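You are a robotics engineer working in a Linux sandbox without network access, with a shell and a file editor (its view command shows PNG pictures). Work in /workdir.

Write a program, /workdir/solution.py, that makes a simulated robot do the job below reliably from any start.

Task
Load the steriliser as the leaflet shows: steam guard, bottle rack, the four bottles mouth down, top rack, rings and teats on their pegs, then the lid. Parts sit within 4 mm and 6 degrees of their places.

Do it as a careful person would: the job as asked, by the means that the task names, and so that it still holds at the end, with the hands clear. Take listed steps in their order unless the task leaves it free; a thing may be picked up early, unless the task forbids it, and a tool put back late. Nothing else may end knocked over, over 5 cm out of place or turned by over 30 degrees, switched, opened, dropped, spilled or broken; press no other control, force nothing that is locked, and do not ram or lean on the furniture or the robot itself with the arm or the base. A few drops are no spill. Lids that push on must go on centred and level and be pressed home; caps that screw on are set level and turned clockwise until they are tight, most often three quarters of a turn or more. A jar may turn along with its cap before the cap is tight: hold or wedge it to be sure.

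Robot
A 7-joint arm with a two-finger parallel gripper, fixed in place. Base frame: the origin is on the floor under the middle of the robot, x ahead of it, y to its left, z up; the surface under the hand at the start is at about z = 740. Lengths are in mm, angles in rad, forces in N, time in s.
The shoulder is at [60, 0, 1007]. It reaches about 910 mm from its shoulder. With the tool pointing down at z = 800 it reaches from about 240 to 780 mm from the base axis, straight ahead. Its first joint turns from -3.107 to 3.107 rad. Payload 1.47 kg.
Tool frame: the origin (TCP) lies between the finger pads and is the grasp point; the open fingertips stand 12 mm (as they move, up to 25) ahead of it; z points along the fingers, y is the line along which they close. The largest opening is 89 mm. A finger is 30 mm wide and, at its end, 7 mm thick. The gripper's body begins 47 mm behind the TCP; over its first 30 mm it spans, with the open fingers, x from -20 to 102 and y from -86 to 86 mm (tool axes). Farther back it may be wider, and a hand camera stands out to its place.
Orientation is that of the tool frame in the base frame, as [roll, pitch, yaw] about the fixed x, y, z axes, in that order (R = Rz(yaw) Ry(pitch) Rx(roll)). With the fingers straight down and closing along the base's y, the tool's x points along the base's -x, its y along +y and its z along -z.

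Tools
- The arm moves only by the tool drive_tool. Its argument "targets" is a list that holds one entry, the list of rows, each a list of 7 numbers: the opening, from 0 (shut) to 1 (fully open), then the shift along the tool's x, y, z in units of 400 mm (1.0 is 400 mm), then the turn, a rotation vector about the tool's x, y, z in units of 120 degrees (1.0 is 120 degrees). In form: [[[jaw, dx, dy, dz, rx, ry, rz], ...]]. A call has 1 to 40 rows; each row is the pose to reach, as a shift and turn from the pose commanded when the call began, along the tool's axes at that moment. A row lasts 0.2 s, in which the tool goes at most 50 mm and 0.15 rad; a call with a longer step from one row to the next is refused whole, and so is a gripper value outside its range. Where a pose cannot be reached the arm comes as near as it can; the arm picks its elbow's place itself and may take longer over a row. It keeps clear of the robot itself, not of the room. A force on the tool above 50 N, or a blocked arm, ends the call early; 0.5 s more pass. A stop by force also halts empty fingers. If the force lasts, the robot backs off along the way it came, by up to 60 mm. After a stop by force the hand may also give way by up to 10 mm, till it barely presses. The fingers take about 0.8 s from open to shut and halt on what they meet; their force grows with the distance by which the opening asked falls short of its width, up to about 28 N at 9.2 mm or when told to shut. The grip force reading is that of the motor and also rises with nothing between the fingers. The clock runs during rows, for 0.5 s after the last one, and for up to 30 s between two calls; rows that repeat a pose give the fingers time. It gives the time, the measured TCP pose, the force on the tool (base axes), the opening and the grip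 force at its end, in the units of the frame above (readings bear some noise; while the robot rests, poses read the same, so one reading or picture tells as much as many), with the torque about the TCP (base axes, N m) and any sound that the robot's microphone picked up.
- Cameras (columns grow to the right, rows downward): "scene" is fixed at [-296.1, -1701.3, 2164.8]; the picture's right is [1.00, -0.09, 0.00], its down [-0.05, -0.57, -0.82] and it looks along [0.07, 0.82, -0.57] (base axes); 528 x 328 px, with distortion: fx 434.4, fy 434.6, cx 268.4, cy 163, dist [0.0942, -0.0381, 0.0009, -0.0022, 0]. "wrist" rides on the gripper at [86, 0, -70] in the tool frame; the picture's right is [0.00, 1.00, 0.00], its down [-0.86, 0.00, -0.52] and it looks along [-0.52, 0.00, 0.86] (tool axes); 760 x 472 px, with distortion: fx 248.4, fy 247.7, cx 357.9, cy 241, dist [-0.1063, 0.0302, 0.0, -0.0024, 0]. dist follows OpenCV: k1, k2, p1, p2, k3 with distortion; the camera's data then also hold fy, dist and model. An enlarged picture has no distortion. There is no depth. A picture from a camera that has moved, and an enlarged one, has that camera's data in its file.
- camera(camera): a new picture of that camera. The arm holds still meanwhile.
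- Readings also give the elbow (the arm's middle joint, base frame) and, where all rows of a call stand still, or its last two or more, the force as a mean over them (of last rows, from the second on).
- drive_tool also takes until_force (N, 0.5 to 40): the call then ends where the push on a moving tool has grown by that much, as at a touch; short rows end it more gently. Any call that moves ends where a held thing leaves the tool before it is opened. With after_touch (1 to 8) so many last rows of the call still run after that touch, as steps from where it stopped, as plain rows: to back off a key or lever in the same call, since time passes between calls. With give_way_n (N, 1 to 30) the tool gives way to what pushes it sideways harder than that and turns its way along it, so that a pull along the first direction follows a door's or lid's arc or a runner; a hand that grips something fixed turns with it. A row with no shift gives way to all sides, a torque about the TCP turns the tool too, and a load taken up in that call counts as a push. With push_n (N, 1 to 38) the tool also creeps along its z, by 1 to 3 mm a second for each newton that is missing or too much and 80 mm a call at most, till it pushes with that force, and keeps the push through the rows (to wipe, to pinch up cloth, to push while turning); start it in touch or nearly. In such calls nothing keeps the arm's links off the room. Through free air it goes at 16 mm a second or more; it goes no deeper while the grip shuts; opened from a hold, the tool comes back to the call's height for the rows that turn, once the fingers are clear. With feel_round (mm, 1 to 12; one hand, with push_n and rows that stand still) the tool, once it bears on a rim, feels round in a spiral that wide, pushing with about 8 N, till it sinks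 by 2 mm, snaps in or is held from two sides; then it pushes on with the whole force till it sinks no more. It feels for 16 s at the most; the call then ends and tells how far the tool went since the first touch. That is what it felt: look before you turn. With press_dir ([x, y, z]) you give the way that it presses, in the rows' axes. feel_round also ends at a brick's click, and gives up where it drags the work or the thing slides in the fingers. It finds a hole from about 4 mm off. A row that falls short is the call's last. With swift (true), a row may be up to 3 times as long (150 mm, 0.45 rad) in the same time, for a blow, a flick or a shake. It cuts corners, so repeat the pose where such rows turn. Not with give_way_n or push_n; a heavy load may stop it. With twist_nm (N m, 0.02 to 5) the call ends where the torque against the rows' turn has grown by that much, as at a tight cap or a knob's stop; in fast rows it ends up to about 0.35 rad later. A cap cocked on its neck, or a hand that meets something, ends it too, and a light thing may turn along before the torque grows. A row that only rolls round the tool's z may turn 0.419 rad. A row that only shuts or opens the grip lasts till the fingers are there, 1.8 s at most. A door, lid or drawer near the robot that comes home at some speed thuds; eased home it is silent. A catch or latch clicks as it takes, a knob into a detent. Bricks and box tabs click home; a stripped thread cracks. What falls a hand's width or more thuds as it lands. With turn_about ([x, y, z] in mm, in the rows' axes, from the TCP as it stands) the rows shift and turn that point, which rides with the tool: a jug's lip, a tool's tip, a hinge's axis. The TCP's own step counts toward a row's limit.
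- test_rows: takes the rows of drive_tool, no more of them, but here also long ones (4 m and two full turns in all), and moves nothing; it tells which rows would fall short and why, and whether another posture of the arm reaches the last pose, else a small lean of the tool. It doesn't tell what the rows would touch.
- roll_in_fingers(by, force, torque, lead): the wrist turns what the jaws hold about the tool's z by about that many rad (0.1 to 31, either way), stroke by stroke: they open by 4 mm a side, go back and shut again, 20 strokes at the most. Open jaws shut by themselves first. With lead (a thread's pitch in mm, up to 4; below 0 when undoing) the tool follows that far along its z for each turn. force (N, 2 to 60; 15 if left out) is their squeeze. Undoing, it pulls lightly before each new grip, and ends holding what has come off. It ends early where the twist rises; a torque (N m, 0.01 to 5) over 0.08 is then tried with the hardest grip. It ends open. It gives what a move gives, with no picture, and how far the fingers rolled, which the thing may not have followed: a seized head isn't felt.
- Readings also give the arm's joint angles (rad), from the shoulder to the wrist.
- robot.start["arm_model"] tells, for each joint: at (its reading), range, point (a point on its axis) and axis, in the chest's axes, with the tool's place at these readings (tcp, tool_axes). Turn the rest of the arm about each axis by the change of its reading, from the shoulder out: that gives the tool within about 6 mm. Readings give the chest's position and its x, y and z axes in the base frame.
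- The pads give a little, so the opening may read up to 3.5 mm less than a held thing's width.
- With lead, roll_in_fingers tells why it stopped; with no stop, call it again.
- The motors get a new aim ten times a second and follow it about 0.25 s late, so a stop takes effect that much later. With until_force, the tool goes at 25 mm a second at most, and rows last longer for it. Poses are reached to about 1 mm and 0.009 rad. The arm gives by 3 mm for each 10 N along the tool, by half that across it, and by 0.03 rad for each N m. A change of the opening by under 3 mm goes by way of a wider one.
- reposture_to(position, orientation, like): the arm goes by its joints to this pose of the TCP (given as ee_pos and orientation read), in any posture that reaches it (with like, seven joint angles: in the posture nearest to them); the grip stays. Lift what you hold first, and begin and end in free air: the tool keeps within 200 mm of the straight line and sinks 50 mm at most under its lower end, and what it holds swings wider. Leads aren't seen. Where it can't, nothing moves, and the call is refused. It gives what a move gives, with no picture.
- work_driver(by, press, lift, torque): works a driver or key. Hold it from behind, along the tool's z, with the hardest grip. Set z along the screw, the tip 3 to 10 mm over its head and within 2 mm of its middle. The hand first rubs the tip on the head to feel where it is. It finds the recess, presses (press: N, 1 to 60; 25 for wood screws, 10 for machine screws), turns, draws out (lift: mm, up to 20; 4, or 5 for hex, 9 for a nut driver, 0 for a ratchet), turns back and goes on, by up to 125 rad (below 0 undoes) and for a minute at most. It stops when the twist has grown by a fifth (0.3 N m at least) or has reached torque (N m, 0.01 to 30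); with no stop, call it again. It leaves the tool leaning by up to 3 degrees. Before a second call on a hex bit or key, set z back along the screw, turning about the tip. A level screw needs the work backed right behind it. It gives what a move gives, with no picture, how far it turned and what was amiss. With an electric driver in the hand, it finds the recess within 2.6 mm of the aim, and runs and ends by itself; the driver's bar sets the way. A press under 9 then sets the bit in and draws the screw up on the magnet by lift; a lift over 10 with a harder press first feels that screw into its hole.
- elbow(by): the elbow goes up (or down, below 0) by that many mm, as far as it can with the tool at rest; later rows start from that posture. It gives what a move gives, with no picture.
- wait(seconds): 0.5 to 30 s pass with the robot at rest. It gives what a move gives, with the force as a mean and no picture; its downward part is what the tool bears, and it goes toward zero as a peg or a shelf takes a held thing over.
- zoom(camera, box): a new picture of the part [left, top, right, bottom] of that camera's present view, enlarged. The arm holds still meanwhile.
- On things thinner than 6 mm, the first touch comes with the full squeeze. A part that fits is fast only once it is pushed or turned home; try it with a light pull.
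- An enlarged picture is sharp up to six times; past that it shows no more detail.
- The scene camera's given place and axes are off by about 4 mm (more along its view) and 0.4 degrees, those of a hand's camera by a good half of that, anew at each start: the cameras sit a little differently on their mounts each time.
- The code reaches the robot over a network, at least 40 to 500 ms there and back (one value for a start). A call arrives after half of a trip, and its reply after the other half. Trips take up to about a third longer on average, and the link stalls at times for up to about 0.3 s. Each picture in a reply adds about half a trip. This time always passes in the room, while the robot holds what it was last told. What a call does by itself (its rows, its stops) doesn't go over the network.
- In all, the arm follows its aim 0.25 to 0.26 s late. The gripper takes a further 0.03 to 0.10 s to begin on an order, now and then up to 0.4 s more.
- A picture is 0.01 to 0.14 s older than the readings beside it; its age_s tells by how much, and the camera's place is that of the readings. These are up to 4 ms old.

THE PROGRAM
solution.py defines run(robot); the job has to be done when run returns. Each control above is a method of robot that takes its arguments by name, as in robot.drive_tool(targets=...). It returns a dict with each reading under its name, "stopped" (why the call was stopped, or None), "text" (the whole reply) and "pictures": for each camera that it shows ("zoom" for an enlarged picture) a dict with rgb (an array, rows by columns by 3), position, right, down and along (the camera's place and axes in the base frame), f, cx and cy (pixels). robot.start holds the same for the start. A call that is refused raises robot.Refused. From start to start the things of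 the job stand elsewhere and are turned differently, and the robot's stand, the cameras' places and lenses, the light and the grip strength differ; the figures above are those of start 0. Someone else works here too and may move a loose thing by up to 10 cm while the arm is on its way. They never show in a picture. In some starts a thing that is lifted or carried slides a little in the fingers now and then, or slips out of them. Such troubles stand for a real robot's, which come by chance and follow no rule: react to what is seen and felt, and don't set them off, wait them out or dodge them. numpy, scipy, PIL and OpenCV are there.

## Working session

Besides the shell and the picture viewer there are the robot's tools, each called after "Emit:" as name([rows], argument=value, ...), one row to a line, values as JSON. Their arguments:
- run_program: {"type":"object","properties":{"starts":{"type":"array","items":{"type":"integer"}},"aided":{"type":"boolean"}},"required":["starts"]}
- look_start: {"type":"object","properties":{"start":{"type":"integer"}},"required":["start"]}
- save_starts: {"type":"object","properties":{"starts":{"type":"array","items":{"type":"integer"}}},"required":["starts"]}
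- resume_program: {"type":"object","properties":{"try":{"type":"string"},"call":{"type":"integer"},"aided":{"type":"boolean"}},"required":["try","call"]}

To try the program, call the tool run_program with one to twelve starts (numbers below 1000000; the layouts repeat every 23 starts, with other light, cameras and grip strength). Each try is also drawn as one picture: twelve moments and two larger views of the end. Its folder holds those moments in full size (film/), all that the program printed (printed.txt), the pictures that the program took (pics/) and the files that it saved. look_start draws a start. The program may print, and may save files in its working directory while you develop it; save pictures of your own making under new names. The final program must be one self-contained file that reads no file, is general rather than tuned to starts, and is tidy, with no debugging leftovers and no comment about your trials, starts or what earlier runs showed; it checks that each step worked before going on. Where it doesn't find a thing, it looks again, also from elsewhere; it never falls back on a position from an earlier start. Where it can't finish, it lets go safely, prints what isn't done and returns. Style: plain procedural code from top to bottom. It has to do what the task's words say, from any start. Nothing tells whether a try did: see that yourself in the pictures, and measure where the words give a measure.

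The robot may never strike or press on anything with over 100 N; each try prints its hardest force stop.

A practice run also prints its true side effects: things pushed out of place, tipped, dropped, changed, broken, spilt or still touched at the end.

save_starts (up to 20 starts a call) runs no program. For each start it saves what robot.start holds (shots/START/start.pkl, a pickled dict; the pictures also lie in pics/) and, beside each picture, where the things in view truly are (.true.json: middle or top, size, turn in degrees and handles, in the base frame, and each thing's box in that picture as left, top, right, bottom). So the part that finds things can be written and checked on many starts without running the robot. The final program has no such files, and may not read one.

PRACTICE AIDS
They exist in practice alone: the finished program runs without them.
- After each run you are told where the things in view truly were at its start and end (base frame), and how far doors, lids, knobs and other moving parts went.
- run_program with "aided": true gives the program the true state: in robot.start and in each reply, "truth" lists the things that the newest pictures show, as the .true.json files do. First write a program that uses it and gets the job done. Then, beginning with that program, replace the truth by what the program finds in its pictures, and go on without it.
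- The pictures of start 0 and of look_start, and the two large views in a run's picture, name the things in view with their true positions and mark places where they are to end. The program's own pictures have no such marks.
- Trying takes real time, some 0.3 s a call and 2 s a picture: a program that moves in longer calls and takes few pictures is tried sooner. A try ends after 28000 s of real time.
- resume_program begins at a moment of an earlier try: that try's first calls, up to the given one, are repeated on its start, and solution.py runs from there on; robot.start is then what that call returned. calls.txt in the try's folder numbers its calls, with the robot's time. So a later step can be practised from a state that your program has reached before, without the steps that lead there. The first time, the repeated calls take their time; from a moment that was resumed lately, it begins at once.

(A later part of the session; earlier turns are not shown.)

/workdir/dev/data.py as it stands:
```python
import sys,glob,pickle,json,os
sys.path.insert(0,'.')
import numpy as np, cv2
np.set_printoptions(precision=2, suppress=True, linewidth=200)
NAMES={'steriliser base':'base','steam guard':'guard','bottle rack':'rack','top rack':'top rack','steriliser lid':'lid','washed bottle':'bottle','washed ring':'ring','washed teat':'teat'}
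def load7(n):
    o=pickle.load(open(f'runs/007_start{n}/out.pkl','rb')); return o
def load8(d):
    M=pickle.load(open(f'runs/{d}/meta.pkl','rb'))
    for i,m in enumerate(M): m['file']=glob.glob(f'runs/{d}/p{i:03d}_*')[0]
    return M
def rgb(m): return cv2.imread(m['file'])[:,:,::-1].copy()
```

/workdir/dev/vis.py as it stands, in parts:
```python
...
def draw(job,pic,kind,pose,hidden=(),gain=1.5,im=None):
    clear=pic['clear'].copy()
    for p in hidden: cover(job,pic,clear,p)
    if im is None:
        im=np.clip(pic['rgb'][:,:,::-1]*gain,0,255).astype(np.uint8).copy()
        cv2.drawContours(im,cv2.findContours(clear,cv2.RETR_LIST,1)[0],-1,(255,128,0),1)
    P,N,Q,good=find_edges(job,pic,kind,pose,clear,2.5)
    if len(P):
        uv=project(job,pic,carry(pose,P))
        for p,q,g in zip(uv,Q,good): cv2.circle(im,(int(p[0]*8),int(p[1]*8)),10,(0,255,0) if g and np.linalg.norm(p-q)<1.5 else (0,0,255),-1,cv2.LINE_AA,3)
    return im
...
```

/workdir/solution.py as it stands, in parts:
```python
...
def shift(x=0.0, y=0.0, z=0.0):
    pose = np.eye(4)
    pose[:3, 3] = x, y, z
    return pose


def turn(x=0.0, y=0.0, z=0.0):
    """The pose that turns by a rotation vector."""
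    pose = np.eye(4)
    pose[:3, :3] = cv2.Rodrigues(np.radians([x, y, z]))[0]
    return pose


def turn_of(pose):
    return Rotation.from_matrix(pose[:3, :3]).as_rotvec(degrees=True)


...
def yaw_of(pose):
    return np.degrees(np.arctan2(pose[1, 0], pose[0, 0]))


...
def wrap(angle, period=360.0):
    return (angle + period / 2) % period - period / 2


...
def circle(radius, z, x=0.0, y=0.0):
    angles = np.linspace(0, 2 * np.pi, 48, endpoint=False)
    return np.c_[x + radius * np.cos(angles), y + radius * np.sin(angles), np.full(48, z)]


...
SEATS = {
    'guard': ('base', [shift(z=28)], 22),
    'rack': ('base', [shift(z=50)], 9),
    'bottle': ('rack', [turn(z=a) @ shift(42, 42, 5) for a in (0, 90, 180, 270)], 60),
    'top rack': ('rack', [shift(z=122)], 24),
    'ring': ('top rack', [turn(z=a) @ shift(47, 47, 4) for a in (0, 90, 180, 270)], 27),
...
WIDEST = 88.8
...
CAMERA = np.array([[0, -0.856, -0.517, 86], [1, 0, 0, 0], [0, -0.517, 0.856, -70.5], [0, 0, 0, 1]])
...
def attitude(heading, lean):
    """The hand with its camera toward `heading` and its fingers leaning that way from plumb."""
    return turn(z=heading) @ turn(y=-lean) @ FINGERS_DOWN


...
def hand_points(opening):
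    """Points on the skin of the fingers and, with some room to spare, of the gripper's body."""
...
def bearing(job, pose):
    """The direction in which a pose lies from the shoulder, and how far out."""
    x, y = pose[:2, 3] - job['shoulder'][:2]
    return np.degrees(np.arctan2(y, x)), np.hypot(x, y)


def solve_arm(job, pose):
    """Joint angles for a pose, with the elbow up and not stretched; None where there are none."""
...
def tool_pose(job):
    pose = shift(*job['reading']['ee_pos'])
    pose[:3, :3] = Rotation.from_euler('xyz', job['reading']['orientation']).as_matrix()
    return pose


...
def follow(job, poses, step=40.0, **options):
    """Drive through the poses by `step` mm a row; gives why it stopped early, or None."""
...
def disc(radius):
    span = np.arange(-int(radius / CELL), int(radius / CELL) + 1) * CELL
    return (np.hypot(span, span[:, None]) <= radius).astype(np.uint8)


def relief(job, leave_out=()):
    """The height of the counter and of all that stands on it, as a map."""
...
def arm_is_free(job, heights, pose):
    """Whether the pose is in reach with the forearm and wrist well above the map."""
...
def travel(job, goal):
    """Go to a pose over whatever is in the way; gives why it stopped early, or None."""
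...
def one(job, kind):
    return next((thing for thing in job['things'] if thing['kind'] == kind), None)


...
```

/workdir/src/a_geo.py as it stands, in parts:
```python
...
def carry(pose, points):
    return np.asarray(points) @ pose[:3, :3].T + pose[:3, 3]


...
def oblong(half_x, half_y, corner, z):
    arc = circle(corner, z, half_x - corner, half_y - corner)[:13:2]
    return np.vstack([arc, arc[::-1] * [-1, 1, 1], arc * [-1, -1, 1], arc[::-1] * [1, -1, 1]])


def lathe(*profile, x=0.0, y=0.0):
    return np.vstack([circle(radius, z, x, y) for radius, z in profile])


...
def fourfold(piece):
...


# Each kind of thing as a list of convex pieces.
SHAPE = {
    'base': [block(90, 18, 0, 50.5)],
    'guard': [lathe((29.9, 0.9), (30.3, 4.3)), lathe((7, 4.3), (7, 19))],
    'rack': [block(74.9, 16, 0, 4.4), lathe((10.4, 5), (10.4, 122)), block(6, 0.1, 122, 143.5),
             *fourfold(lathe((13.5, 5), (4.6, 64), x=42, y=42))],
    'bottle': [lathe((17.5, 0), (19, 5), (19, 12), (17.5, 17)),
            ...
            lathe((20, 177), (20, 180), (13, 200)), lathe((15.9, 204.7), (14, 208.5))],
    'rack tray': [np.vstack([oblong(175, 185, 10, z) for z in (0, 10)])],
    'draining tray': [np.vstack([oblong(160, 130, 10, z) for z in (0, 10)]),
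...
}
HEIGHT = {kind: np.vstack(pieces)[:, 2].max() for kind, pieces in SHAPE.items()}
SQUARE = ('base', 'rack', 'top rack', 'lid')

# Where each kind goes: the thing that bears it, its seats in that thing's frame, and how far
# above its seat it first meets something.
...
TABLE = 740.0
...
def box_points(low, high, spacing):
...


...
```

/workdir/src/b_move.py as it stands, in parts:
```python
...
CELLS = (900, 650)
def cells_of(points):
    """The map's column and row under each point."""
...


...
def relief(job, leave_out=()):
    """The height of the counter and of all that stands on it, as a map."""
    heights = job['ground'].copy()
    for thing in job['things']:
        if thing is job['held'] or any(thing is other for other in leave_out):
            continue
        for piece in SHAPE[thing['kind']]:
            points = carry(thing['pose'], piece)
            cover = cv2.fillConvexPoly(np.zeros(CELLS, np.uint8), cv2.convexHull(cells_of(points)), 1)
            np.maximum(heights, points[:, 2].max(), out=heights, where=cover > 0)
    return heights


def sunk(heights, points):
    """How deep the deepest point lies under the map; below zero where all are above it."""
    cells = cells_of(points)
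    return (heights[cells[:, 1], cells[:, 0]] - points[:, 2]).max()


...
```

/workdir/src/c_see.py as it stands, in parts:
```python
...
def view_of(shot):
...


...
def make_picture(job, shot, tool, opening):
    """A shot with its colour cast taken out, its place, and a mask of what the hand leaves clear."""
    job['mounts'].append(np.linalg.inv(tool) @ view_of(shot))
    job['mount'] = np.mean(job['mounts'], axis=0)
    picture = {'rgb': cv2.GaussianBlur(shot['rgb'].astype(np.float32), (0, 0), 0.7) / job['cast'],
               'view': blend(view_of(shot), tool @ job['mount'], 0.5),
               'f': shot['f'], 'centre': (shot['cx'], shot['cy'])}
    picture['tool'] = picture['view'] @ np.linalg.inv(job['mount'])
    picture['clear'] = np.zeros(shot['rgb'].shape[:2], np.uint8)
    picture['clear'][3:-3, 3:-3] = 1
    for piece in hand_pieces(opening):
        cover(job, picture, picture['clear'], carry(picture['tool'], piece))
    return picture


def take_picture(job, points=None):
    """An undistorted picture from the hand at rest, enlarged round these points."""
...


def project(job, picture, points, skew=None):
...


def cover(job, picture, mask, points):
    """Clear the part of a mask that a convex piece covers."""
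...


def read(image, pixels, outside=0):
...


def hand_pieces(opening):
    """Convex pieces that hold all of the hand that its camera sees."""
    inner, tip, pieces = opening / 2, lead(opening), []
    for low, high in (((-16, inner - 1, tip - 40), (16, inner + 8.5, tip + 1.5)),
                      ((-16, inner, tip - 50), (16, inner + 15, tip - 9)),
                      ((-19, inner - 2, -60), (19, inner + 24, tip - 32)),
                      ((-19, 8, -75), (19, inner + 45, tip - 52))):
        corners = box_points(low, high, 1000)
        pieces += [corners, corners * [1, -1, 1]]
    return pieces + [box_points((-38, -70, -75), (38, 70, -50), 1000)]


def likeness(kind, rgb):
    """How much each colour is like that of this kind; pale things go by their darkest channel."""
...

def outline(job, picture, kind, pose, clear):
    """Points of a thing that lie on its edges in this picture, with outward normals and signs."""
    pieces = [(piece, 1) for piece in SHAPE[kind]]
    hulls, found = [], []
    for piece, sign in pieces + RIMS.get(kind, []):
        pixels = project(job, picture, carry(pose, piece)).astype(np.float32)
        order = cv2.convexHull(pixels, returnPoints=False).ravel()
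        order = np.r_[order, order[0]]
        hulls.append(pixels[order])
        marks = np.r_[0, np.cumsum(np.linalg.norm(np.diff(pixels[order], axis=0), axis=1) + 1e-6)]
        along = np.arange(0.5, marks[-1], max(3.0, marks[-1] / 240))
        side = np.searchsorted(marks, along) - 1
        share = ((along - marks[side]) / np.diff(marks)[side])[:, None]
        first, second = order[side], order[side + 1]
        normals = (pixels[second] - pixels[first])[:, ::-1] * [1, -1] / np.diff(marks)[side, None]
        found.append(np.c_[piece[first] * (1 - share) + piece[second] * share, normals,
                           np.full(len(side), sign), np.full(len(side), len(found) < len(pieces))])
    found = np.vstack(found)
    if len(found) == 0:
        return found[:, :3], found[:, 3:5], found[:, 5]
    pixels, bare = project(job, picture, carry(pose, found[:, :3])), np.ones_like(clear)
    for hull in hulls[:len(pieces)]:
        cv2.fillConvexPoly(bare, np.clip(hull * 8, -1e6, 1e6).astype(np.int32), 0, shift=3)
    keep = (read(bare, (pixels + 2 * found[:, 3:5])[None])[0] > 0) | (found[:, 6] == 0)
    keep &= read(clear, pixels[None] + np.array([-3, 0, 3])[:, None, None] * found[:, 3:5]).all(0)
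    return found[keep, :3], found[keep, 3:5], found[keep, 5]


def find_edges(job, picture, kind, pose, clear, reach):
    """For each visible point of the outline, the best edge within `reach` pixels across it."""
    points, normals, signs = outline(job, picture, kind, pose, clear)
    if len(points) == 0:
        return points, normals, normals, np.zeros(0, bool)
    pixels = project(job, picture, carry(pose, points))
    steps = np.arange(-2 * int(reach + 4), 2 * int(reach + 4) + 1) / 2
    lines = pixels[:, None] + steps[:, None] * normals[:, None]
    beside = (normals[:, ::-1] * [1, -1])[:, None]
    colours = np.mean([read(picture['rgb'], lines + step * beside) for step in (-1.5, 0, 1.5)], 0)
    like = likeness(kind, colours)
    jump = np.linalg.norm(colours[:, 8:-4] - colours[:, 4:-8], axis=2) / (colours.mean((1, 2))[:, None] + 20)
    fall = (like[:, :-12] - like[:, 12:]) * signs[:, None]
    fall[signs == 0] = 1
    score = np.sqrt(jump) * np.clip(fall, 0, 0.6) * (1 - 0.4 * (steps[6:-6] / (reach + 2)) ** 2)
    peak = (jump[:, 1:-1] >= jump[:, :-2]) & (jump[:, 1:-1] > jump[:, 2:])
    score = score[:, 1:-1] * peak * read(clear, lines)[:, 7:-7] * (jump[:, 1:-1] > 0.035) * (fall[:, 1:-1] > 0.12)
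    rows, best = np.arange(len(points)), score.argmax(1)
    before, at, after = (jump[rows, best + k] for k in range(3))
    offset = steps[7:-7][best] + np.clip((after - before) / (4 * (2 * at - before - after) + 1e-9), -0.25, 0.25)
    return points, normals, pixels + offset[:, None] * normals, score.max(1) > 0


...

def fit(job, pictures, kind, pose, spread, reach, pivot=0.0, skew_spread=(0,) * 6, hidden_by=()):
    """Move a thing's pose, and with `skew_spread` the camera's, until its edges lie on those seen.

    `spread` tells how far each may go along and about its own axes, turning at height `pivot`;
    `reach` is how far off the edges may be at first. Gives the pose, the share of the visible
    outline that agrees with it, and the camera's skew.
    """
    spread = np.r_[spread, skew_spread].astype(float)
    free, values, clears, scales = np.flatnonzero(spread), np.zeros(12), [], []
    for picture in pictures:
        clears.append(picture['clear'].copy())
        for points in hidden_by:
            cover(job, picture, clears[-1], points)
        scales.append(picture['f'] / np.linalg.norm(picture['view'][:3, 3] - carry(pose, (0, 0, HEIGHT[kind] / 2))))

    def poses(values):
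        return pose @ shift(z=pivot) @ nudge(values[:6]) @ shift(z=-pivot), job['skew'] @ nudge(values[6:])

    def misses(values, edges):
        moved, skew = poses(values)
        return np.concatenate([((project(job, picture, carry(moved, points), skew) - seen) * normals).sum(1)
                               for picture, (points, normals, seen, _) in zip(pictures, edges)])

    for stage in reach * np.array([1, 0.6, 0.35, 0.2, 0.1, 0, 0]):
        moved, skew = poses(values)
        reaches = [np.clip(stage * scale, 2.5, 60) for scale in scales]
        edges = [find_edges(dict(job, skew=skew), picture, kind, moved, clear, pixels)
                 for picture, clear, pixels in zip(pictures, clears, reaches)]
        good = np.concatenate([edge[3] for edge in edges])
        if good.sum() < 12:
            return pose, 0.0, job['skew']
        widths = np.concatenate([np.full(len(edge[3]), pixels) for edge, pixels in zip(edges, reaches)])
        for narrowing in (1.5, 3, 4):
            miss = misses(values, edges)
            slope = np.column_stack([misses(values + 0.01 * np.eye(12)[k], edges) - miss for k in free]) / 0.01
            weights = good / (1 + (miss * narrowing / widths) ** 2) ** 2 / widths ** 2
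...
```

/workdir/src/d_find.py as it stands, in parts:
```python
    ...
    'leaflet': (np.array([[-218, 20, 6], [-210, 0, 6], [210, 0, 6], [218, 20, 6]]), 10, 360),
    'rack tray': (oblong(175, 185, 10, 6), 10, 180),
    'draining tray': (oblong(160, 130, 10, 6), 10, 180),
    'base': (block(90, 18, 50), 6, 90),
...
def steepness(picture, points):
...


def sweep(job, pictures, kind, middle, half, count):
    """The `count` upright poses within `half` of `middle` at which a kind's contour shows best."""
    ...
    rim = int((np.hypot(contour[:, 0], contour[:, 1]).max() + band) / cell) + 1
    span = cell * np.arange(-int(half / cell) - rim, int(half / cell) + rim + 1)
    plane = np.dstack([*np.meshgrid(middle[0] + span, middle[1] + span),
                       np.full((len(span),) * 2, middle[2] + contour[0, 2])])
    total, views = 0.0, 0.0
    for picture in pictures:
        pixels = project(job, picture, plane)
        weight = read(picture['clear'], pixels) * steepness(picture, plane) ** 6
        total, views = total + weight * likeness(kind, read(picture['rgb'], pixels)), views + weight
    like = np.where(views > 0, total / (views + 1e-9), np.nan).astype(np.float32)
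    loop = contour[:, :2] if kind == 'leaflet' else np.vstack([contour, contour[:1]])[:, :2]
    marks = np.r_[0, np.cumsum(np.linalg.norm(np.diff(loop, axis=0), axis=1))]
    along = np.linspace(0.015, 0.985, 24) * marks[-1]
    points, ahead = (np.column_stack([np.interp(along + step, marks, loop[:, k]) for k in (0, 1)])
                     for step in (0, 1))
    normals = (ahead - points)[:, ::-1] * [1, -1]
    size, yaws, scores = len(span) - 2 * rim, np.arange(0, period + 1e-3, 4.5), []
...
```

View /workdir/view/a.png

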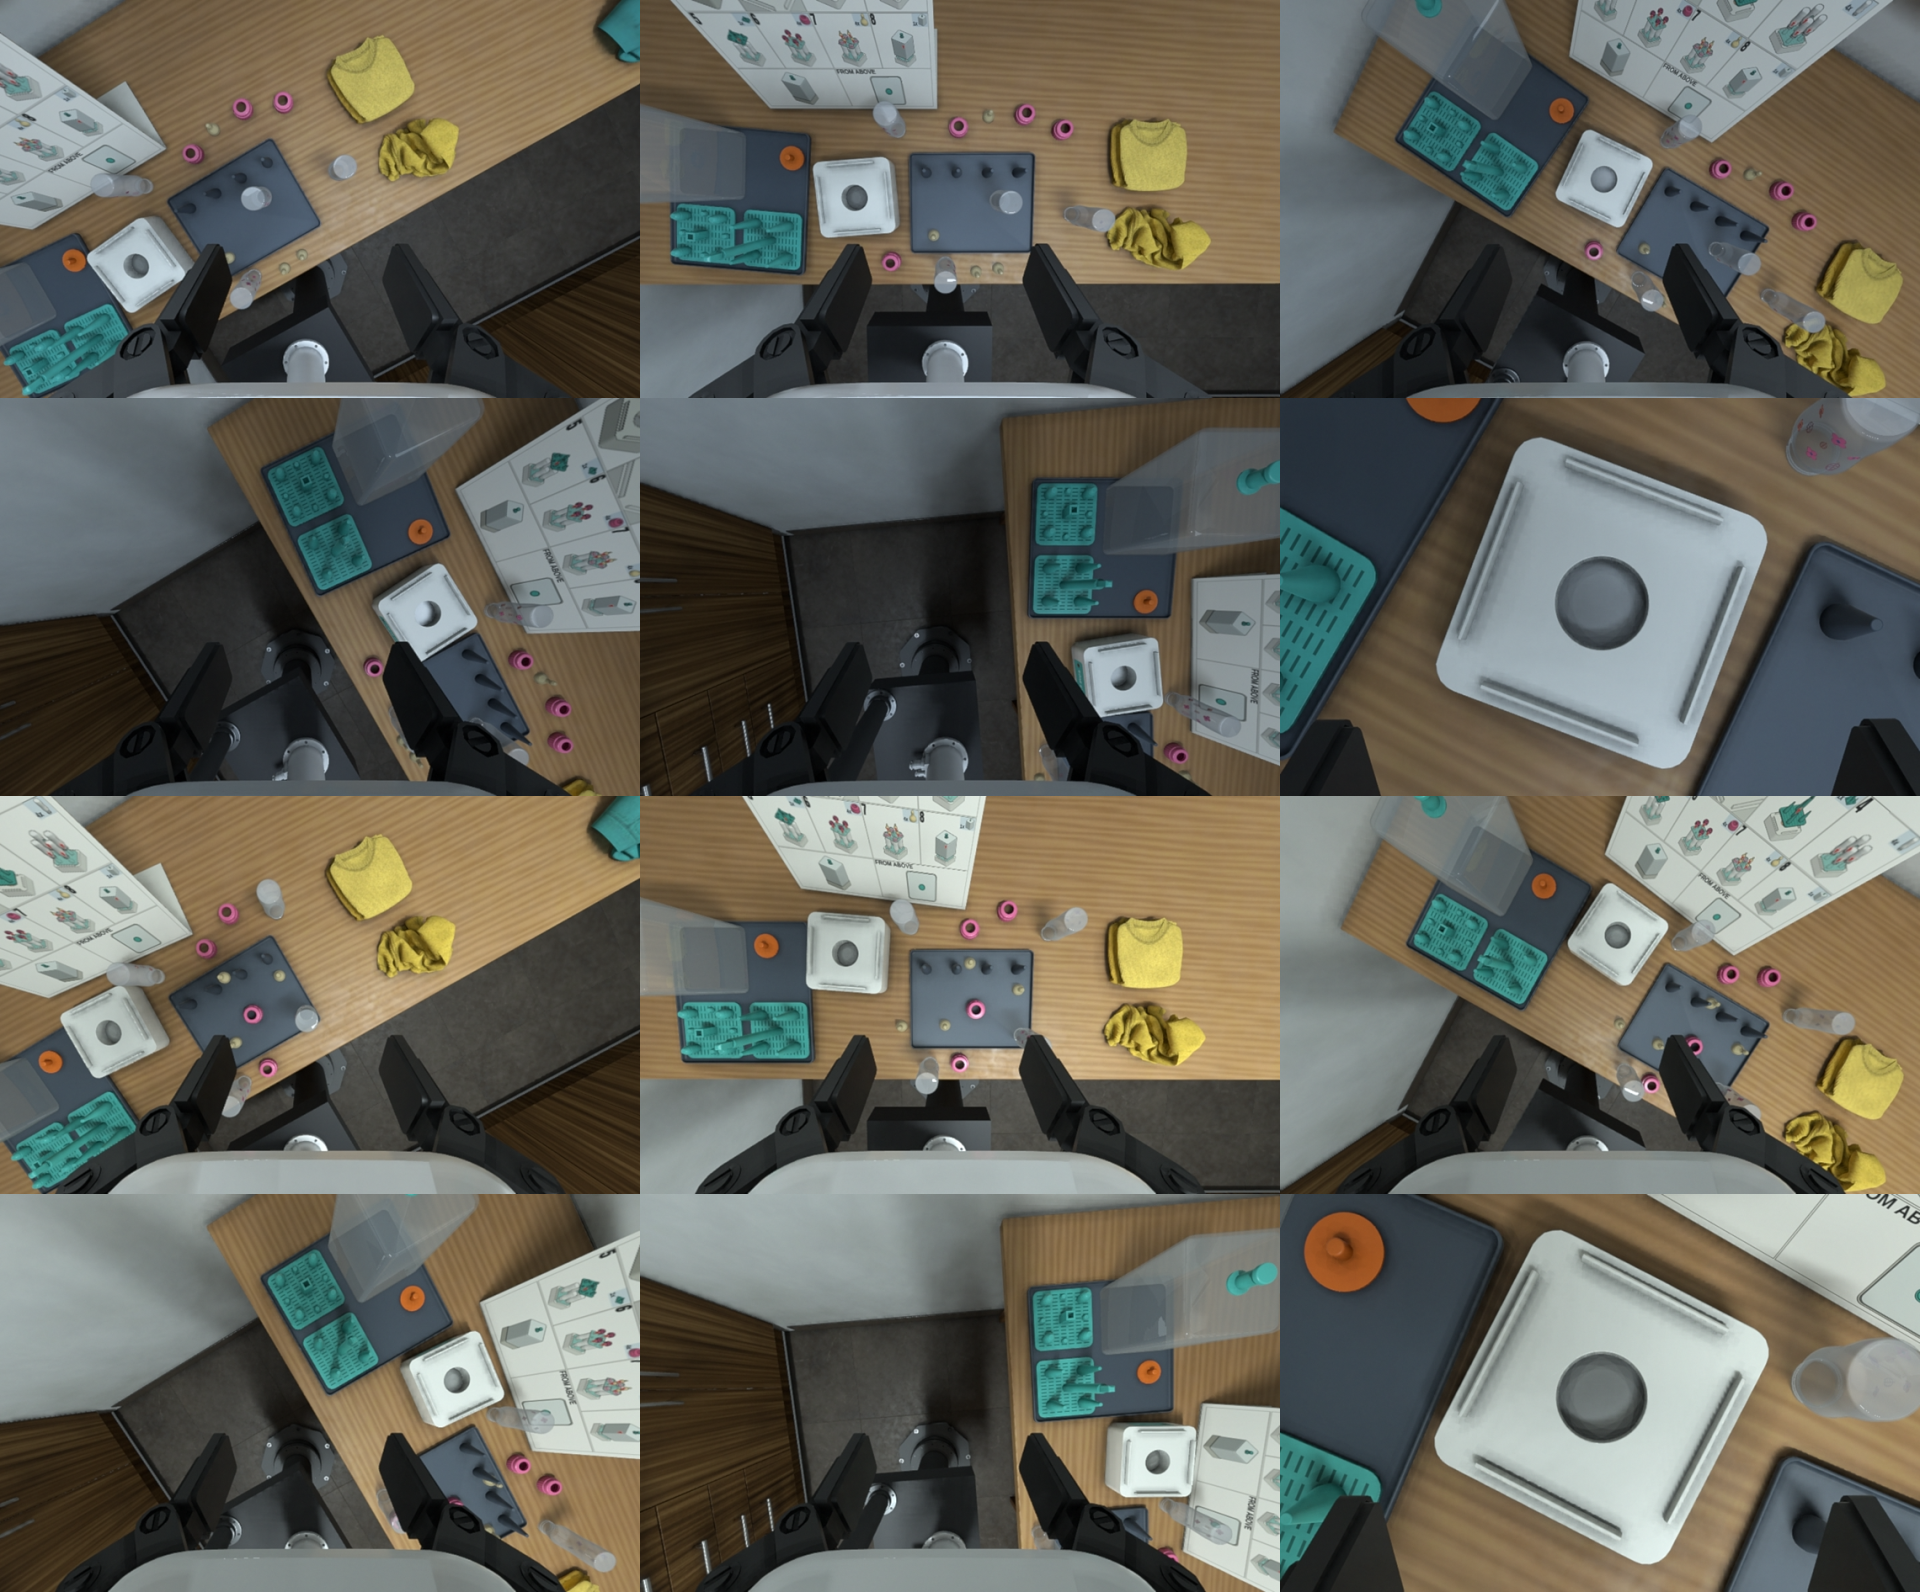

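```bash
cd /workdir && df -h . | tail -1 && du -sh runs/008_start0 runs/008_start0/pics && ls runs/008_start0/pics | head -5 && ls runs/008_start0/pics | wc -l && python - <<'EOF'
import re
p='src/a_geo.py'; s=open(p).read()
old=s[s.index("    'rack tray': [np"):s.index("HEIGHT = ")]
new="""    'rack tray': [np.vstack([oblong(174.6, 184.6, 13, z) for z in (0, 10)])],
    'draining tray': [np.vstack([oblong(160, 130, 14, z) for z in (0, 10)]),
                      *(lathe((14, 4), (3.5, 64), x=x, y=80) for x in (-118.5, -39.5, 39.5, 118.5))],
    'leaflet': [np.array([[x, y, z] for x in (-211, 211) for y, z in ((0, 0), (146, 265))])],
}
"""
s=s.replace(old,new)
s=s.replace("""SQUARE = ('base',""","""TRAYS = ('rack tray', 'draining tray')
SQUARE = ('base',""")
s=s.replace("""# Where each kind goes""","""# The same for keeping clear of things: with the base's ribs, hollow trays and the leaflet's prop.
BULK = {
    **SHAPE,
    'base': [*SHAPE['base'], *fourfold(corners((76, -55, 50), (82, 55, 59)))],
    'rack tray': tray(174.6, 184.6),
    'draining tray': tray(160, 130) + SHAPE['draining tray'][1:],
    'leaflet': [corners((-211, 0.55 * z - 12, 0), (211, 230, z)) for z in range(20, 290, 20)],
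}

# Where each kind goes""")
s=s.replace("""# Each kind of thing as a list""","""def corners(low, high):
    return np.stack(np.meshgrid(*zip(low, high)), -1).reshape(-1, 3).astype(float)


def tray(half_x, half_y):
    floor = corners((-half_x, -half_y, 0), (half_x, half_y, 4))
    rims = [corners((half_x - 5, -half_y, 0), (half_x, half_y, 12)),
            corners((-half_x, half_y - 5, 0), (half_x, half_y, 12))]
    return [floor, *rims, *(rim * [-1, -1, 1] for rim in rims)]


# Each kind of thing as a list""")
open(p,'w').write(s)

p='src/b_move.py'; s=open(p).read()
old=s[s.index("    heights = job['ground'].copy()"):s.index("def sunk(")]
new="""    heights = np.full(CELLS, TABLE, np.float32)
    pieces = [carry(thing['pose'], piece) for thing in job['things'] for piece in BULK[thing['kind']]
              if not any(thing is other for other in (job['held'], *leave_out))]
    for piece in sorted(pieces, key=lambda piece: piece[:, 2].max()):
        cv2.fillConvexPoly(heights, cv2.convexHull(cells_of(piece)), piece[:, 2].max())
    return heights


"""
s=s.replace(old,new)
open(p,'w').write(s)

p='src/c_see.py'; s=open(p).read()
s=s.replace('''"""A shot with its colour cast taken out, its place, and a mask of what the hand leaves clear."""''','''"""A shot with its place and a mask of what the hand leaves clear."""''')
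s=s.replace("(0, 0), 0.7) / job['cast'],","(0, 0), 0.7),")
s=s.replace("like = likeness(kind, colours)","like = likeness(kind, colours / job['cast'])")
s=s.replace("""        corners = box_points(low, high, 1000)
        pieces += [corners, corners * [1, -1, 1]]
    return pieces + [box_points((-38, -70, -75), (38, 70, -50), 1000)]""","""        pieces += [corners(low, high), corners(low, high) * [1, -1, 1]]
    return pieces + [corners((-38, -70, -75), (38, 70, -50))]""")
s=s.replace("skew_spread=(0,) * 6, hidden_by=()):","skew_spread=(0,) * 6):")
s=s.replace("""    free, values, clears, scales = np.flatnonzero(spread), np.zeros(12), [], []
    for picture in pictures:
        clears.append(picture['clear'].copy())
        for points in hidden_by:
            cover(job, picture, clears[-1], points)
        scales.append(picture['f'] / np.linalg.norm(picture['view'][:3, 3] - carry(pose, (0, 0, HEIGHT[kind] / 2))))
""","""    free, values, middle = np.flatnonzero(spread), np.zeros(12), carry(pose, (0, 0, HEIGHT[kind] / 2))
    scales = [picture['f'] / np.linalg.norm(picture['view'][:3, 3] - middle) for picture in pictures]
""")
s=s.replace("""        edges = [find_edges(dict(job, skew=skew), picture, kind, moved, clear, pixels)
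                 for picture, clear, pixels in zip(pictures, clears, reaches)]""","""        edges = [find_edges(dict(job, skew=skew), picture, kind, moved, pixels)
                 for picture, pixels in zip(pictures, reaches)]""")
s=s.replace("def outline(job, picture, kind, pose, clear):","def outline(job, picture, kind, pose):")
s=s.replace("    pieces = [(piece, 1) for piece in SHAPE[kind]]\n","    pieces, clear = [(piece, 1) for piece in SHAPE[kind]], picture['clear']\n")
s=s.replace("def find_edges(job, picture, kind, pose, clear, reach):","def find_edges(job, picture, kind, pose, reach):")
s=s.replace("outline(job, picture, kind, pose, clear)","outline(job, picture, kind, pose)")
s=s.replace("read(clear, lines)[:, 7:-7]","read(picture['clear'], lines)[:, 7:-7]")
open(p,'w').write(s)

p='src/d_find.py'; s=open(p).read()
s=s.replace("read(picture['rgb'], pixels)), views","read(picture['rgb'], pixels) / job['cast']), views")
s=s.replace("oblong(175, 185, 10, 6)","oblong(175, 185, 13, 6)").replace("oblong(160, 130, 10, 6)","oblong(160, 130, 14, 6)")
open(p,'w').write(s)
p='dev/vis.py'; s=open(p).read()
s=s.replace("""    clear=pic['clear'].copy()
    for p in hidden: cover(job,pic,clear,p)
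""","    clear=pic['clear']\n").replace("kind,pose,clear,2.5)","kind,pose,2.5)")
open(p,'w').write(s)
EOF
python - <<'EOF'
import pickle,numpy as np,json,glob
np.set_printoptions(precision=0,suppress=True,linewidth=200)
for n in range(23):
    s=pickle.load(open(f'/workdir/shots/{n}/start.pkl','rb'))
    T={}
    for f in glob.glob(f'/workdir/shots/{n}/**/*.true.json',recursive=True):
        d=json.load(open(f)); d=d if isinstance(d,list) else d.get('things',d)
        for t in d: T[(t['name'],tuple(t['centre']))]=t
    g=lambda nm:[np.array(k[1][:2]) for k in T if k[0]==nm]
    al=np.array([k[1] for k in T if k[0].startswith('washed')])
    print(n,np.array(s['ee_pos']),np.array(s['chest position']),'base',g('steriliser base'),'lid',g('steriliser lid'),'small x',al[:,0].min(),al[:,0].max(),'y',al[:,1].min(),al[:,1].max())
EOF
```

```text
/dev/vda        252G  2.4G   79G   3% /
105M	runs/008_start0
000_scene.json
000_scene.png
000_wrist.json
000_wrist.png
005_zoom.json
264
0 [ 362.  289. 1099.] [   0.    0. 1007.] base [array([518., 214.])] lid [array([605., 598.])] small x 318.0 725.0 y -330.0 141.0
1 [ 415.  181. 1003.] [  -0.    0. 1007.] base [array([660., 161.])] lid [array([653., 550.])] small x 382.0 797.0 y -367.0 189.0
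2 [ 378.  365. 1065.] [  -0.    0. 1007.] base [array([544., 112.])] lid [array([603., 498.])] small x 315.0 711.0 y -401.0 154.0
3 [ 184.  412. 1055.] [   0.    0. 1007.] base [array([309., 330.])] lid [array([144., 709.])] small x 355.0 789.0 y -68.0 481.0
4 [ 385.  257. 1104.] [  -0.   -0. 1007.] base [array([451., 381.])] lid [array([201., 725.])] small x 358.0 871.0 y 6.0 478.0
5 [ 445.  126. 1012.] [  -0.   -0. 1007.] base [array([614., 236.])] lid [array([603., 600.])] small x 327.0 728.0 y -268.0 88.0
6 [ 389.  211. 1062.] [   0.    0. 1007.] base [array([379., 450.])] lid [array([144., 780.])] small x 296.0 800.0 y -6.0 494.0
7 [ 343.  108. 1061.] [  -0.   -0. 1007.] base [array([346., 308.])] lid [array([179., 674.])] small x 403.0 857.0 y -86.0 428.0
8 [ 427.  321. 1028.] [  -0.    0. 1007.] base [array([605., 126.])] lid [array([657., 517.])] small x 385.0 749.0 y -398.0 180.0
9 [ 409.  344. 1062.] [  -0.    0. 1007.] base [array([428.,  74.])] lid [array([590., 344.])] small x 325.0 706.0 y -422.0 -65.0
10 [ 472.  250. 1101.] [  -0.    0. 1007.] base [array([435., 380.])] lid [array([207., 719.])] small x 268.0 759.0 y 25.0 302.0
11 [ 462.   32. 1003.] [  -0.   -0. 1007.] base [array([483.,  84.])] lid [array([552., 477.])] small x 273.0 719.0 y -445.0 150.0
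12 [ 363.  146. 1084.] [   0.   -0. 1007.] base [array([683.,  77.])] lid [array([653., 450.])] small x 369.0 792.0 y -440.0 135.0
13 [ 377.  106. 1109.] [   0.   -0. 1007.] base [array([385., 489.])] lid [array([144., 780.])] small x 225.0 824.0 y 117.0 435.0
14 [ 451.  104. 1024.] [   0.    0. 1007.] base [array([573., 188.])] lid [array([632., 508.])] small x 371.0 734.0 y -382.0 234.0
15 [ 457.   73. 1005.] [  -0.    0. 1007.] base [array([361., 389.])] lid [array([156., 702.])] small x 265.0 775.0 y -87.0 491.0
16 [ 391.  -28. 1066.] [   0.   -0. 1007.] base [array([572.,  71.])] lid [array([603., 450.])] small x 336.0 763.0 y -478.0 77.0
17 [ 301.  329. 1068.] [   0.    0. 1007.] base [array([465., 269.])] lid [array([553., 650.])] small x 269.0 670.0 y -299.0 249.0
18 [ 292. -248. 1078.] [  -0.    0. 1007.] base [array([571.,  68.])] lid [array([604., 450.])] small x 316.0 694.0 y -499.0 133.0
19 [ 382.  116. 1091.] [  -0.   -0. 1007.] base [array([332., 360.])] lid [array([144., 709.])] small x 214.0 681.0 y -7.0 498.0
20 [ 415.  336. 1042.] [  -0.    0. 1007.] base [array([530., 215.])] lid [array([602., 586.])] small x 320.0 739.0 y -320.0 294.0
21 [ 376. -270. 1105.] [   0.   -0. 1007.] base [array([487., 158.])] lid [array([554., 549.])] small x 279.0 651.0 y -353.0 232.0
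22 [ 476.  242. 1096.] [   0.   -0. 1007.] base [array([450., 352.])] lid [array([250., 674.])] small x 445.0 876.0 y -37.0 470.0
```

```bash
cd /workdir && cat > src/e_survey.py <<'EOF'
# ---------------------------------------------------------------- taking stock

FURNITURE = ('leaflet', 'rack tray', 'draining tray', 'base')
LOOSE = ('lid', 'rack', 'top rack', 'bottle', 'guard', 'ring', 'teat')


def skin(thing):
    return carry(thing['pose'], np.vstack(SHAPE[thing['kind']]))


def screened(job, picture, thing):
    """The picture with whatever stands in front of a thing masked out."""
    clear, foot = picture['clear'].copy(), thing['pose'][:3, 3]
    for other in job['things']:
        if other is thing or other['kind'] == 'leaflet' or thing['kind'] in TRAYS and other['kind'] in TRAYS:
            continue
        pose = picture['tool'] @ job['grip'] if other is job['held'] else other['pose']
        for piece in SHAPE[other['kind']][other['kind'] in TRAYS:]:
            points = carry(pose, piece)
            way = points.mean(0) - foot
            beside = np.hypot(*way[:2]) > 15
            in_front = way[:2] @ (picture['view'][:2, 3] - foot[:2]) > 0 if beside else pose[2, 3] > foot[2]
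            if other is job['held'] or in_front and points[:, 2].max() > foot[2] + 3:
                cover(job, picture, clear, points)
    return dict(picture, clear=clear)


def in_sight(job, picture, thing):
    """The share of a thing that the picture shows."""
    return read(picture['clear'], project(job, picture, skin(thing))[None]).mean()


def best_views(job, pictures, thing, count=3):
    """The pictures that show a thing best: whole, large and from above."""
    middle = carry(thing['pose'], (0, 0, HEIGHT[thing['kind']] / 2))

    def worth(picture):
        return in_sight(job, picture, thing) ** 2 * steepness(picture, middle) ** 2

    return [screened(job, picture, thing) for picture in sorted(pictures, key=worth)[-count:]]


def floor_under(job, pose):
    """The height of the counter or tray under a pose."""
    for thing in job['things']:
        if thing['kind'] in TRAYS:
            inside = abs((np.linalg.inv(thing['pose']) @ pose)[:2, 3]) < SHAPE[thing['kind']][0].max(0)[:2]
            if inside.all():
                return TABLE + 4
    return TABLE


def measure_standing(job, pictures, thing, reach):
    """The pose of a thing that stands on the counter or a tray, and how well it shows there."""
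    kind, pose = thing['kind'], thing['pose'].copy()
    pose[2, 3] = TABLE if kind in FURNITURE else floor_under(job, pose)
    spread = (reach, reach, 0, 0, 0, reach / 2 if CONTOURS[kind][2] else 0)
    return fit(job, best_views(job, pictures, thing), kind, pose, spread, reach)[:2]


def find(job, pictures, kind):
    """Add the things of a kind that are not yet known, as far as the pictures show them."""
    missing = len(SEATS[kind][1]) if kind in SEATS else 1
    missing -= sum(thing['kind'] == kind for thing in job['things'])
    if not missing:
        return
    found = []
    for score, pose in sweep(job, pictures, kind, (400, 130, TABLE + 2), 680, missing + 3):
        if kind == 'draining tray' and abs(wrap(yaw_of(pose) + 90 - bearing(job, pose)[0])) > 90:
            pose = pose @ turn(z=180)
        pose, quality = measure_standing(job, pictures, {'kind': kind, 'pose': pose}, 10)
        found.append((score + quality, quality, pose))
    for worth, quality, pose in sorted(found, key=lambda choice: -choice[0]):
        taken = kind not in FURNITURE and sunk(relief(job), carry(pose, circle(5, 13))) > 0
        if missing and worth > 0.7 and not taken:
            job['things'].append({'kind': kind, 'pose': pose, 'seat': None})
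            missing -= 1


def look_from(job, direction, out, z, lean):
    """A wide picture from high up, with the hand this far out in this direction."""
    job['jaw'] = WIDEST
    travel(job, shift(*job['shoulder'][:2]) @ turn(z=direction) @ shift(out, 0, z) @ attitude(0, lean))
    return take_picture(job)


def balance_white(job, pictures):
    """Take the colour cast from the base's white top."""
    spots = carry(one(job, 'base')['pose'], circle(55, 50.5))
    colours = np.vstack([read(picture['rgb'] * picture['clear'][..., None], project(job, picture, spots)[None])[0]
                         for picture in pictures])
    colours = colours[(colours.min(1) > 40) & (colours.max(1) < 245)]
    if len(colours):
        job['cast'] = np.median(colours / colours[:, 1:2], axis=0)


def calibrate(job):
    """Find how the camera truly sits on the hand by looking at the base from several sides."""
    base, pictures = one(job, 'base'), []
    heights = cv2.dilate(relief(job), disc(25))
    for swing, lean, distance in ((0, 31, 380), (75, 20, 270), (-75, 20, 270), (0, 0, 250), (0, 45, 280)):
        for back in range(distance, 420, 30):
            pose = (shift(*carry(base['pose'], (0, 0, 50))) @ attitude(bearing(job, base['pose'])[0] + swing, lean)
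                    @ shift(*-CAMERA[:3, 3] - back * CAMERA[:3, 2]))
            if sunk(heights, carry(pose, hand_points(WIDEST))) < -10 and arm_is_free(job, heights, pose):
                travel(job, pose)
                pictures.append(screened(job, take_picture(job, skin(base)), base))
                break
    pose, quality, skew = fit(job, pictures, 'base', base['pose'], (5, 5, 1, 0, 0, 3), 10,
                              skew_spread=(4, 4, 5, 0.5, 0.5, 0.5))
    if quality > 0.6:
        base['pose'], job['skew'] = pose, skew
    return quality > 0.6
EOF
cat > src/t_dev.py <<'EOF'


# ================================================================ dev logging (not in the final file)
import pickle, time, traceback
np.set_printoptions(precision=1, suppress=True, linewidth=200)
NAMES={'steriliser base':'base','steam guard':'guard','bottle rack':'rack','top rack':'top rack','steriliser lid':'lid','washed bottle':'bottle','washed ring':'ring','washed teat':'teat'}
LOG=[]; META=[]; DEV={}; TRUTH=[]
def log(*a):
    j=DEV.get('job'); LOG.append('%4.0f #%-3d p%-3d '%(j['reading']['time_s'] if j else 0,DEV.get('n',0),len(META)-1)+' '.join(str(x) for x in a))
class Spy:
    def __init__(s,robot): s.r=robot; s.start=robot.start; s.Refused=robot.Refused
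    def __getattr__(s,name):
        def call(**k):
            r=getattr(s.r,name)(**k); DEV['n']=DEV.get('n',0)+1; DEV['truth']=r.get('truth')
            if r.get('stopped') and 'as much as was asked' not in r['stopped']: log('STOP',name,r['stopped'][:230])
            t=r.get('text','')
            for w in ('thud','click','crack','heard','sound','short','left the'):
                if w in t and name!='zoom': log('TEXT',name,t[max(0,t.find(w)-100):t.find(w)+100].replace('\n',' ')); break
            return r
        return call
_make_picture=make_picture
def make_picture(job,shot,tool,opening):
    DEV['job']=job; pic=dict(shot); pic.pop('rgb')
    import inspect; tag=inspect.stack()[2].function
    META.append(dict(tag=tag,pic=pic,tool=tool,opening=opening,truth=DEV.get('truth'),grip=job['grip'] if job['held'] else None,held=job['held']['kind'] if job['held'] else None,n=DEV.get('n'),
                     things=[dict(t) for t in job['things']],skew=job['skew'],cast=job['cast'],mount=job['mount'],joints=job['reading'].get('joint angles')))
    p=_make_picture(job,shot,tool,opening); p['i']=len(META)-1; return p
def truth_near(kind,pose):
    c=carry(pose,(0,0,HEIGHT[kind]/2)); T=[t for t in DEV.get('truth') or [] if NAMES.get(t['name'])==kind]
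    if not T: return ''
    t=min(T,key=lambda t:np.linalg.norm(t['centre']-c)); return 'true%s tilt %s'%(np.array(t['centre'])-c,t['tilt'])
_fit=fit
def fit(job,pictures,kind,pose,spread,reach,*a,**k):
    r=_fit(job,pictures,kind,pose,spread,reach,*a,**k)
    import inspect; st=[f.function for f in inspect.stack()[1:4]]
    if 'find' not in st and not DEV.get('quiet'):
        d=np.linalg.inv(pose)@r[0]; log('  fit',kind,st[1],'q%.2f'%r[1],'d',r[0][:3,3]-pose[:3,3],turn_of(d),truth_near(kind,r[0]) if len(pictures)==1 else '')
    return r
def traced(name):
    f=globals().get(name)
    if f is None: return
    def g(job,*a,**k):
        th=[x for x in a if isinstance(x,dict) and 'kind' in x]; d=(th[0]['kind']+str(th[0]['pose'][:3,3])) if th else ''
        log('>',name,d); r=f(job,*a,**k); log('<',name,r if not isinstance(r,np.ndarray) else r[:3,3],'F',job['reading'].get('wrist_force'),'op',job['reading'].get('opening')); return r
    globals()[name]=g
for _n in ('take_stock','calibrate','take','put','lower','let_go','put_back','check_seat','set_upright'): traced(_n)
_run=run
def run(robot):
    try: _run(Spy(robot))
    except Exception: log(traceback.format_exc()); print(traceback.format_exc()[-600:])
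    finally:
        open('log.txt','w').write('\n'.join(LOG)+'\n'); pickle.dump(META,open('meta.pkl','wb')); pickle.dump({k:v for k,v in robot.start.items()},open('start.pkl','wb'))
EOF
cat > src/t_survey.py <<'EOF'

def new_job(robot):
    start = robot.start
    chest = shift(*start['chest position'])
    chest[:3, :3] = np.array(start['chest axes']).T
    job = {'robot': robot, 'reading': start, 'arm': start['arm_model'], 'chest': chest,
           'shoulder': carry(chest, start['arm_model']['point'][0]), 'jaw': WIDEST, 'held': None,
           'grip': None, 'things': [], 'skew': np.eye(4), 'cast': np.ones(3)}
    job['mount'] = np.linalg.inv(tool_pose(job)) @ view_of(start['pictures']['wrist'])
    job['mounts'] = [job['mount']]
    return job
def run(robot):
    job=new_job(robot)
    follow(job,[shift(z=1130-tool_pose(job)[2,3])@tool_pose(job)])
    g=shift(*job['shoulder'][:2])@turn(z=30)@shift(330,0,1150)@attitude(0,33)
    job['reading']=robot.reposture_to(position=g[:3,3].tolist(),orientation=Rotation.from_matrix(g[:3,:3]).as_euler('xyz').tolist(),like=solve_arm(job,g).tolist())
    P=[look_from(job,a,330,1150,33) for a in (-45,-10,25,60,90)]
    for k in FURNITURE: find(job,P,k)
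    balance_white(job,P)
    D=[bearing(job,one(job,k)['pose'])[0] for k in ('rack tray','base','draining tray')]
    P+=[look_from(job,a,620,1130,30) for a in D+[D[2]+18*np.sign(D[2]-D[1])]]
    for k in LOOSE: find(job,P,k)
    log(job['reading']['joint angles'],job['reading']['elbow']); job['reading']=robot.elbow(by=100); log(job['reading']['joint angles'],job['reading']['elbow'],job['reading']['text'][:300])
    calibrate(job)
    log([t['kind'] for t in job['things']]); print(len(job['things']))
EOF
cat src/[a-e]_*.py src/t_survey.py src/t_dev.py > solution.py; python -c "import ast;ast.parse(open('solution.py').read())"
```

```text
(no output)
```

Emit:
run_program(starts=[13], aided=true)

```text
start 13: the program ran to its end; ended at 91 s after 45 calls; force stops 0; side effects: none; picture: runs/009_start13/film.png
truly, at the start (base frame, mm): steriliser base middle [385.0, 489.0, 769.0], turned -55.0 degrees; steam guard middle [275.0, 627.0, 753.0], turned 26.0 degrees; bottle rack middle [128.0, 534.0, 817.0], turned -45.0 degrees; top rack middle [4.0, 658.0, 761.0], turned -45.0 degrees; steriliser lid middle [144.0, 780.0, 848.0], turned -45.0 degrees; washed bottle middle [598.0, 117.0, 800.0], turned -112.0 degrees; washed ring middle [432.0, 265.0, 754.0], turned 41.0 degrees; washed bottle middle [761.0, 366.0, 796.0], turned 140.0 degrees; washed ring middle [225.0, 364.0, 750.0], turned -179.0 degrees; washed teat middle [320.0, 193.0, 758.0], turned -138.0 degrees; washed bottle middle [537.0, 203.0, 800.0], turned -93.0 degrees; washed ring middle [270.0, 290.0, 750.0], turned 142.0 degrees; washed teat middle [506.0, 122.0, 762.0], turned 93.0 degrees; washed bottle middle [824.0, 172.0, 796.0], turned 150.0 degrees; washed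 ring middle [572.0, 435.0, 750.0], turned -99.0 degrees; washed teat middle [570.0, 286.0, 762.0], turned 79.0 degrees
truly, at the end (base frame, mm): steriliser base middle [385.0, 489.0, 769.0], turned -55.0 degrees; steam guard middle [275.0, 627.0, 753.0], turned 26.0 degrees; bottle rack middle [128.0, 534.0, 817.0], turned -45.0 degrees; top rack middle [4.0, 658.0, 761.0], turned -45.0 degrees; steriliser lid middle [144.0, 780.0, 848.0], turned -45.0 degrees; washed bottle middle [598.0, 117.0, 800.0], turned -112.0 degrees; washed ring middle [432.0, 265.0, 754.0], turned 41.0 degrees; washed teat middle [652.0, 361.0, 758.0], turned 164.0 degrees; washed bottle middle [761.0, 366.0, 796.0], turned 140.0 degrees; washed ring middle [225.0, 364.0, 750.0], turned -179.0 degrees; washed bottle middle [537.0, 203.0, 800.0], turned -93.0 degrees; washed ring middle [270.0, 290.0, 750.0], turned 142.0 degrees; washed bottle middle [824.0, 172.0, 796.0], turned 150.0 degrees; washed ring middle [572.0, 435.0, 750.0], turned -99.0 degrees; washed teat middle [570.0, 286.0, 762.0], turned 79.0 degrees; draining tray middle [544.0, 233.0, 772.0], turned -45.0 degrees
20
```

```bash
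cd /workdir && cat runs/009_start13/log.txt; ls runs/009_start13 runs/009_start13/pics | head -60; head -30 runs/009_start13/calls.txt | cut -c1-150
```

```text
  50 #29  p8   [0.176, 0.098, -0.045, 1.658, 0.0, 0.862, -0.002] [138.5, 12.1, 1293.3]
  66 #30  p8   [0.176, 0.098, -0.045, 1.656, 0.0, 0.862, -0.002] [138.5, 12.1, 1293.3] time_s: 66.1
ee_pos: [675.7, 81.6, 1131.0]
orientation: [3.136, -0.524, 0.134]
wrist_force: [0.4, -0.3, 0.6]
moment: [0.01, -0.04, 0.0]
opening: 88.8
gripper_force: 0.1
joint angles: [0.176, 0.098, -0.045, 1.656, 0.0, 0.862, -0.002]
elbow: [138.5, 12.1, 1293.3]
out of reach, approached as far as the
  66 #30  p8   > calibrate 
  91 #45  p13    fit base g q0.99 d [-1.7  0.7  0.3] [ 0.  0. -0.] 
  91 #45  p13  < calibrate True F [0.1, -0.4, 0.5] op 88.8
  91 #45  p13  ['leaflet', 'rack tray', 'draining tray', 'base', 'lid', 'rack', 'top rack', 'bottle', 'bottle', 'bottle', 'bottle', 'guard', 'ring', 'ring', 'ring', 'ring', 'teat', 'teat', 'teat', 'teat']
runs/009_start13:
calls.txt
film
film.png
log.txt
meta.pkl
pics
printed.txt
solution.py
start.pkl

runs/009_start13/pics:
000_scene.json
000_scene.png
000_wrist.json
000_wrist.png
006_zoom.json
006_zoom.png
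009_zoom.json
009_zoom.png
013_zoom.json
013_zoom.png
017_zoom.json
017_zoom.png
020_zoom.json
020_zoom.png
024_zoom.json
024_zoom.png
028_zoom.json
028_zoom.png
031_zoom.json
031_zoom.png
035_zoom.json
035_zoom.png
040_zoom.json
040_zoom.png
044_zoom.json
044_zoom.png
048_zoom.json
048_zoom.png
052_zoom.json
052_zoom.png
055_zoom.json
055_zoom.png
1 0.8 s drive_tool
2 4.4 s reposture_to
3 8.1 s drive_tool
4 9.2 s wait
5 9.3 s zoom
6 11.9 s drive_tool
7 13.1 s wait
8 13.2 s zoom
9 15.3 s drive_tool
10 16.4 s wait
11 16.5 s zoom
12 19.3 s drive_tool
13 20.4 s wait
14 20.5 s zoom
15 22.3 s drive_tool
16 23.4 s wait
17 23.6 s zoom
18 36.6 s drive_tool
19 37.7 s wait
20 37.9 s zoom
21 40.8 s drive_tool
22 41.9 s wait
23 42.1 s zoom
24 44.6 s drive_tool
25 45.7 s wait
26 45.9 s zoom
27 48.8 s drive_tool
28 49.9 s wait
29 50.0 s zoom
30 66.1 s elbow
```

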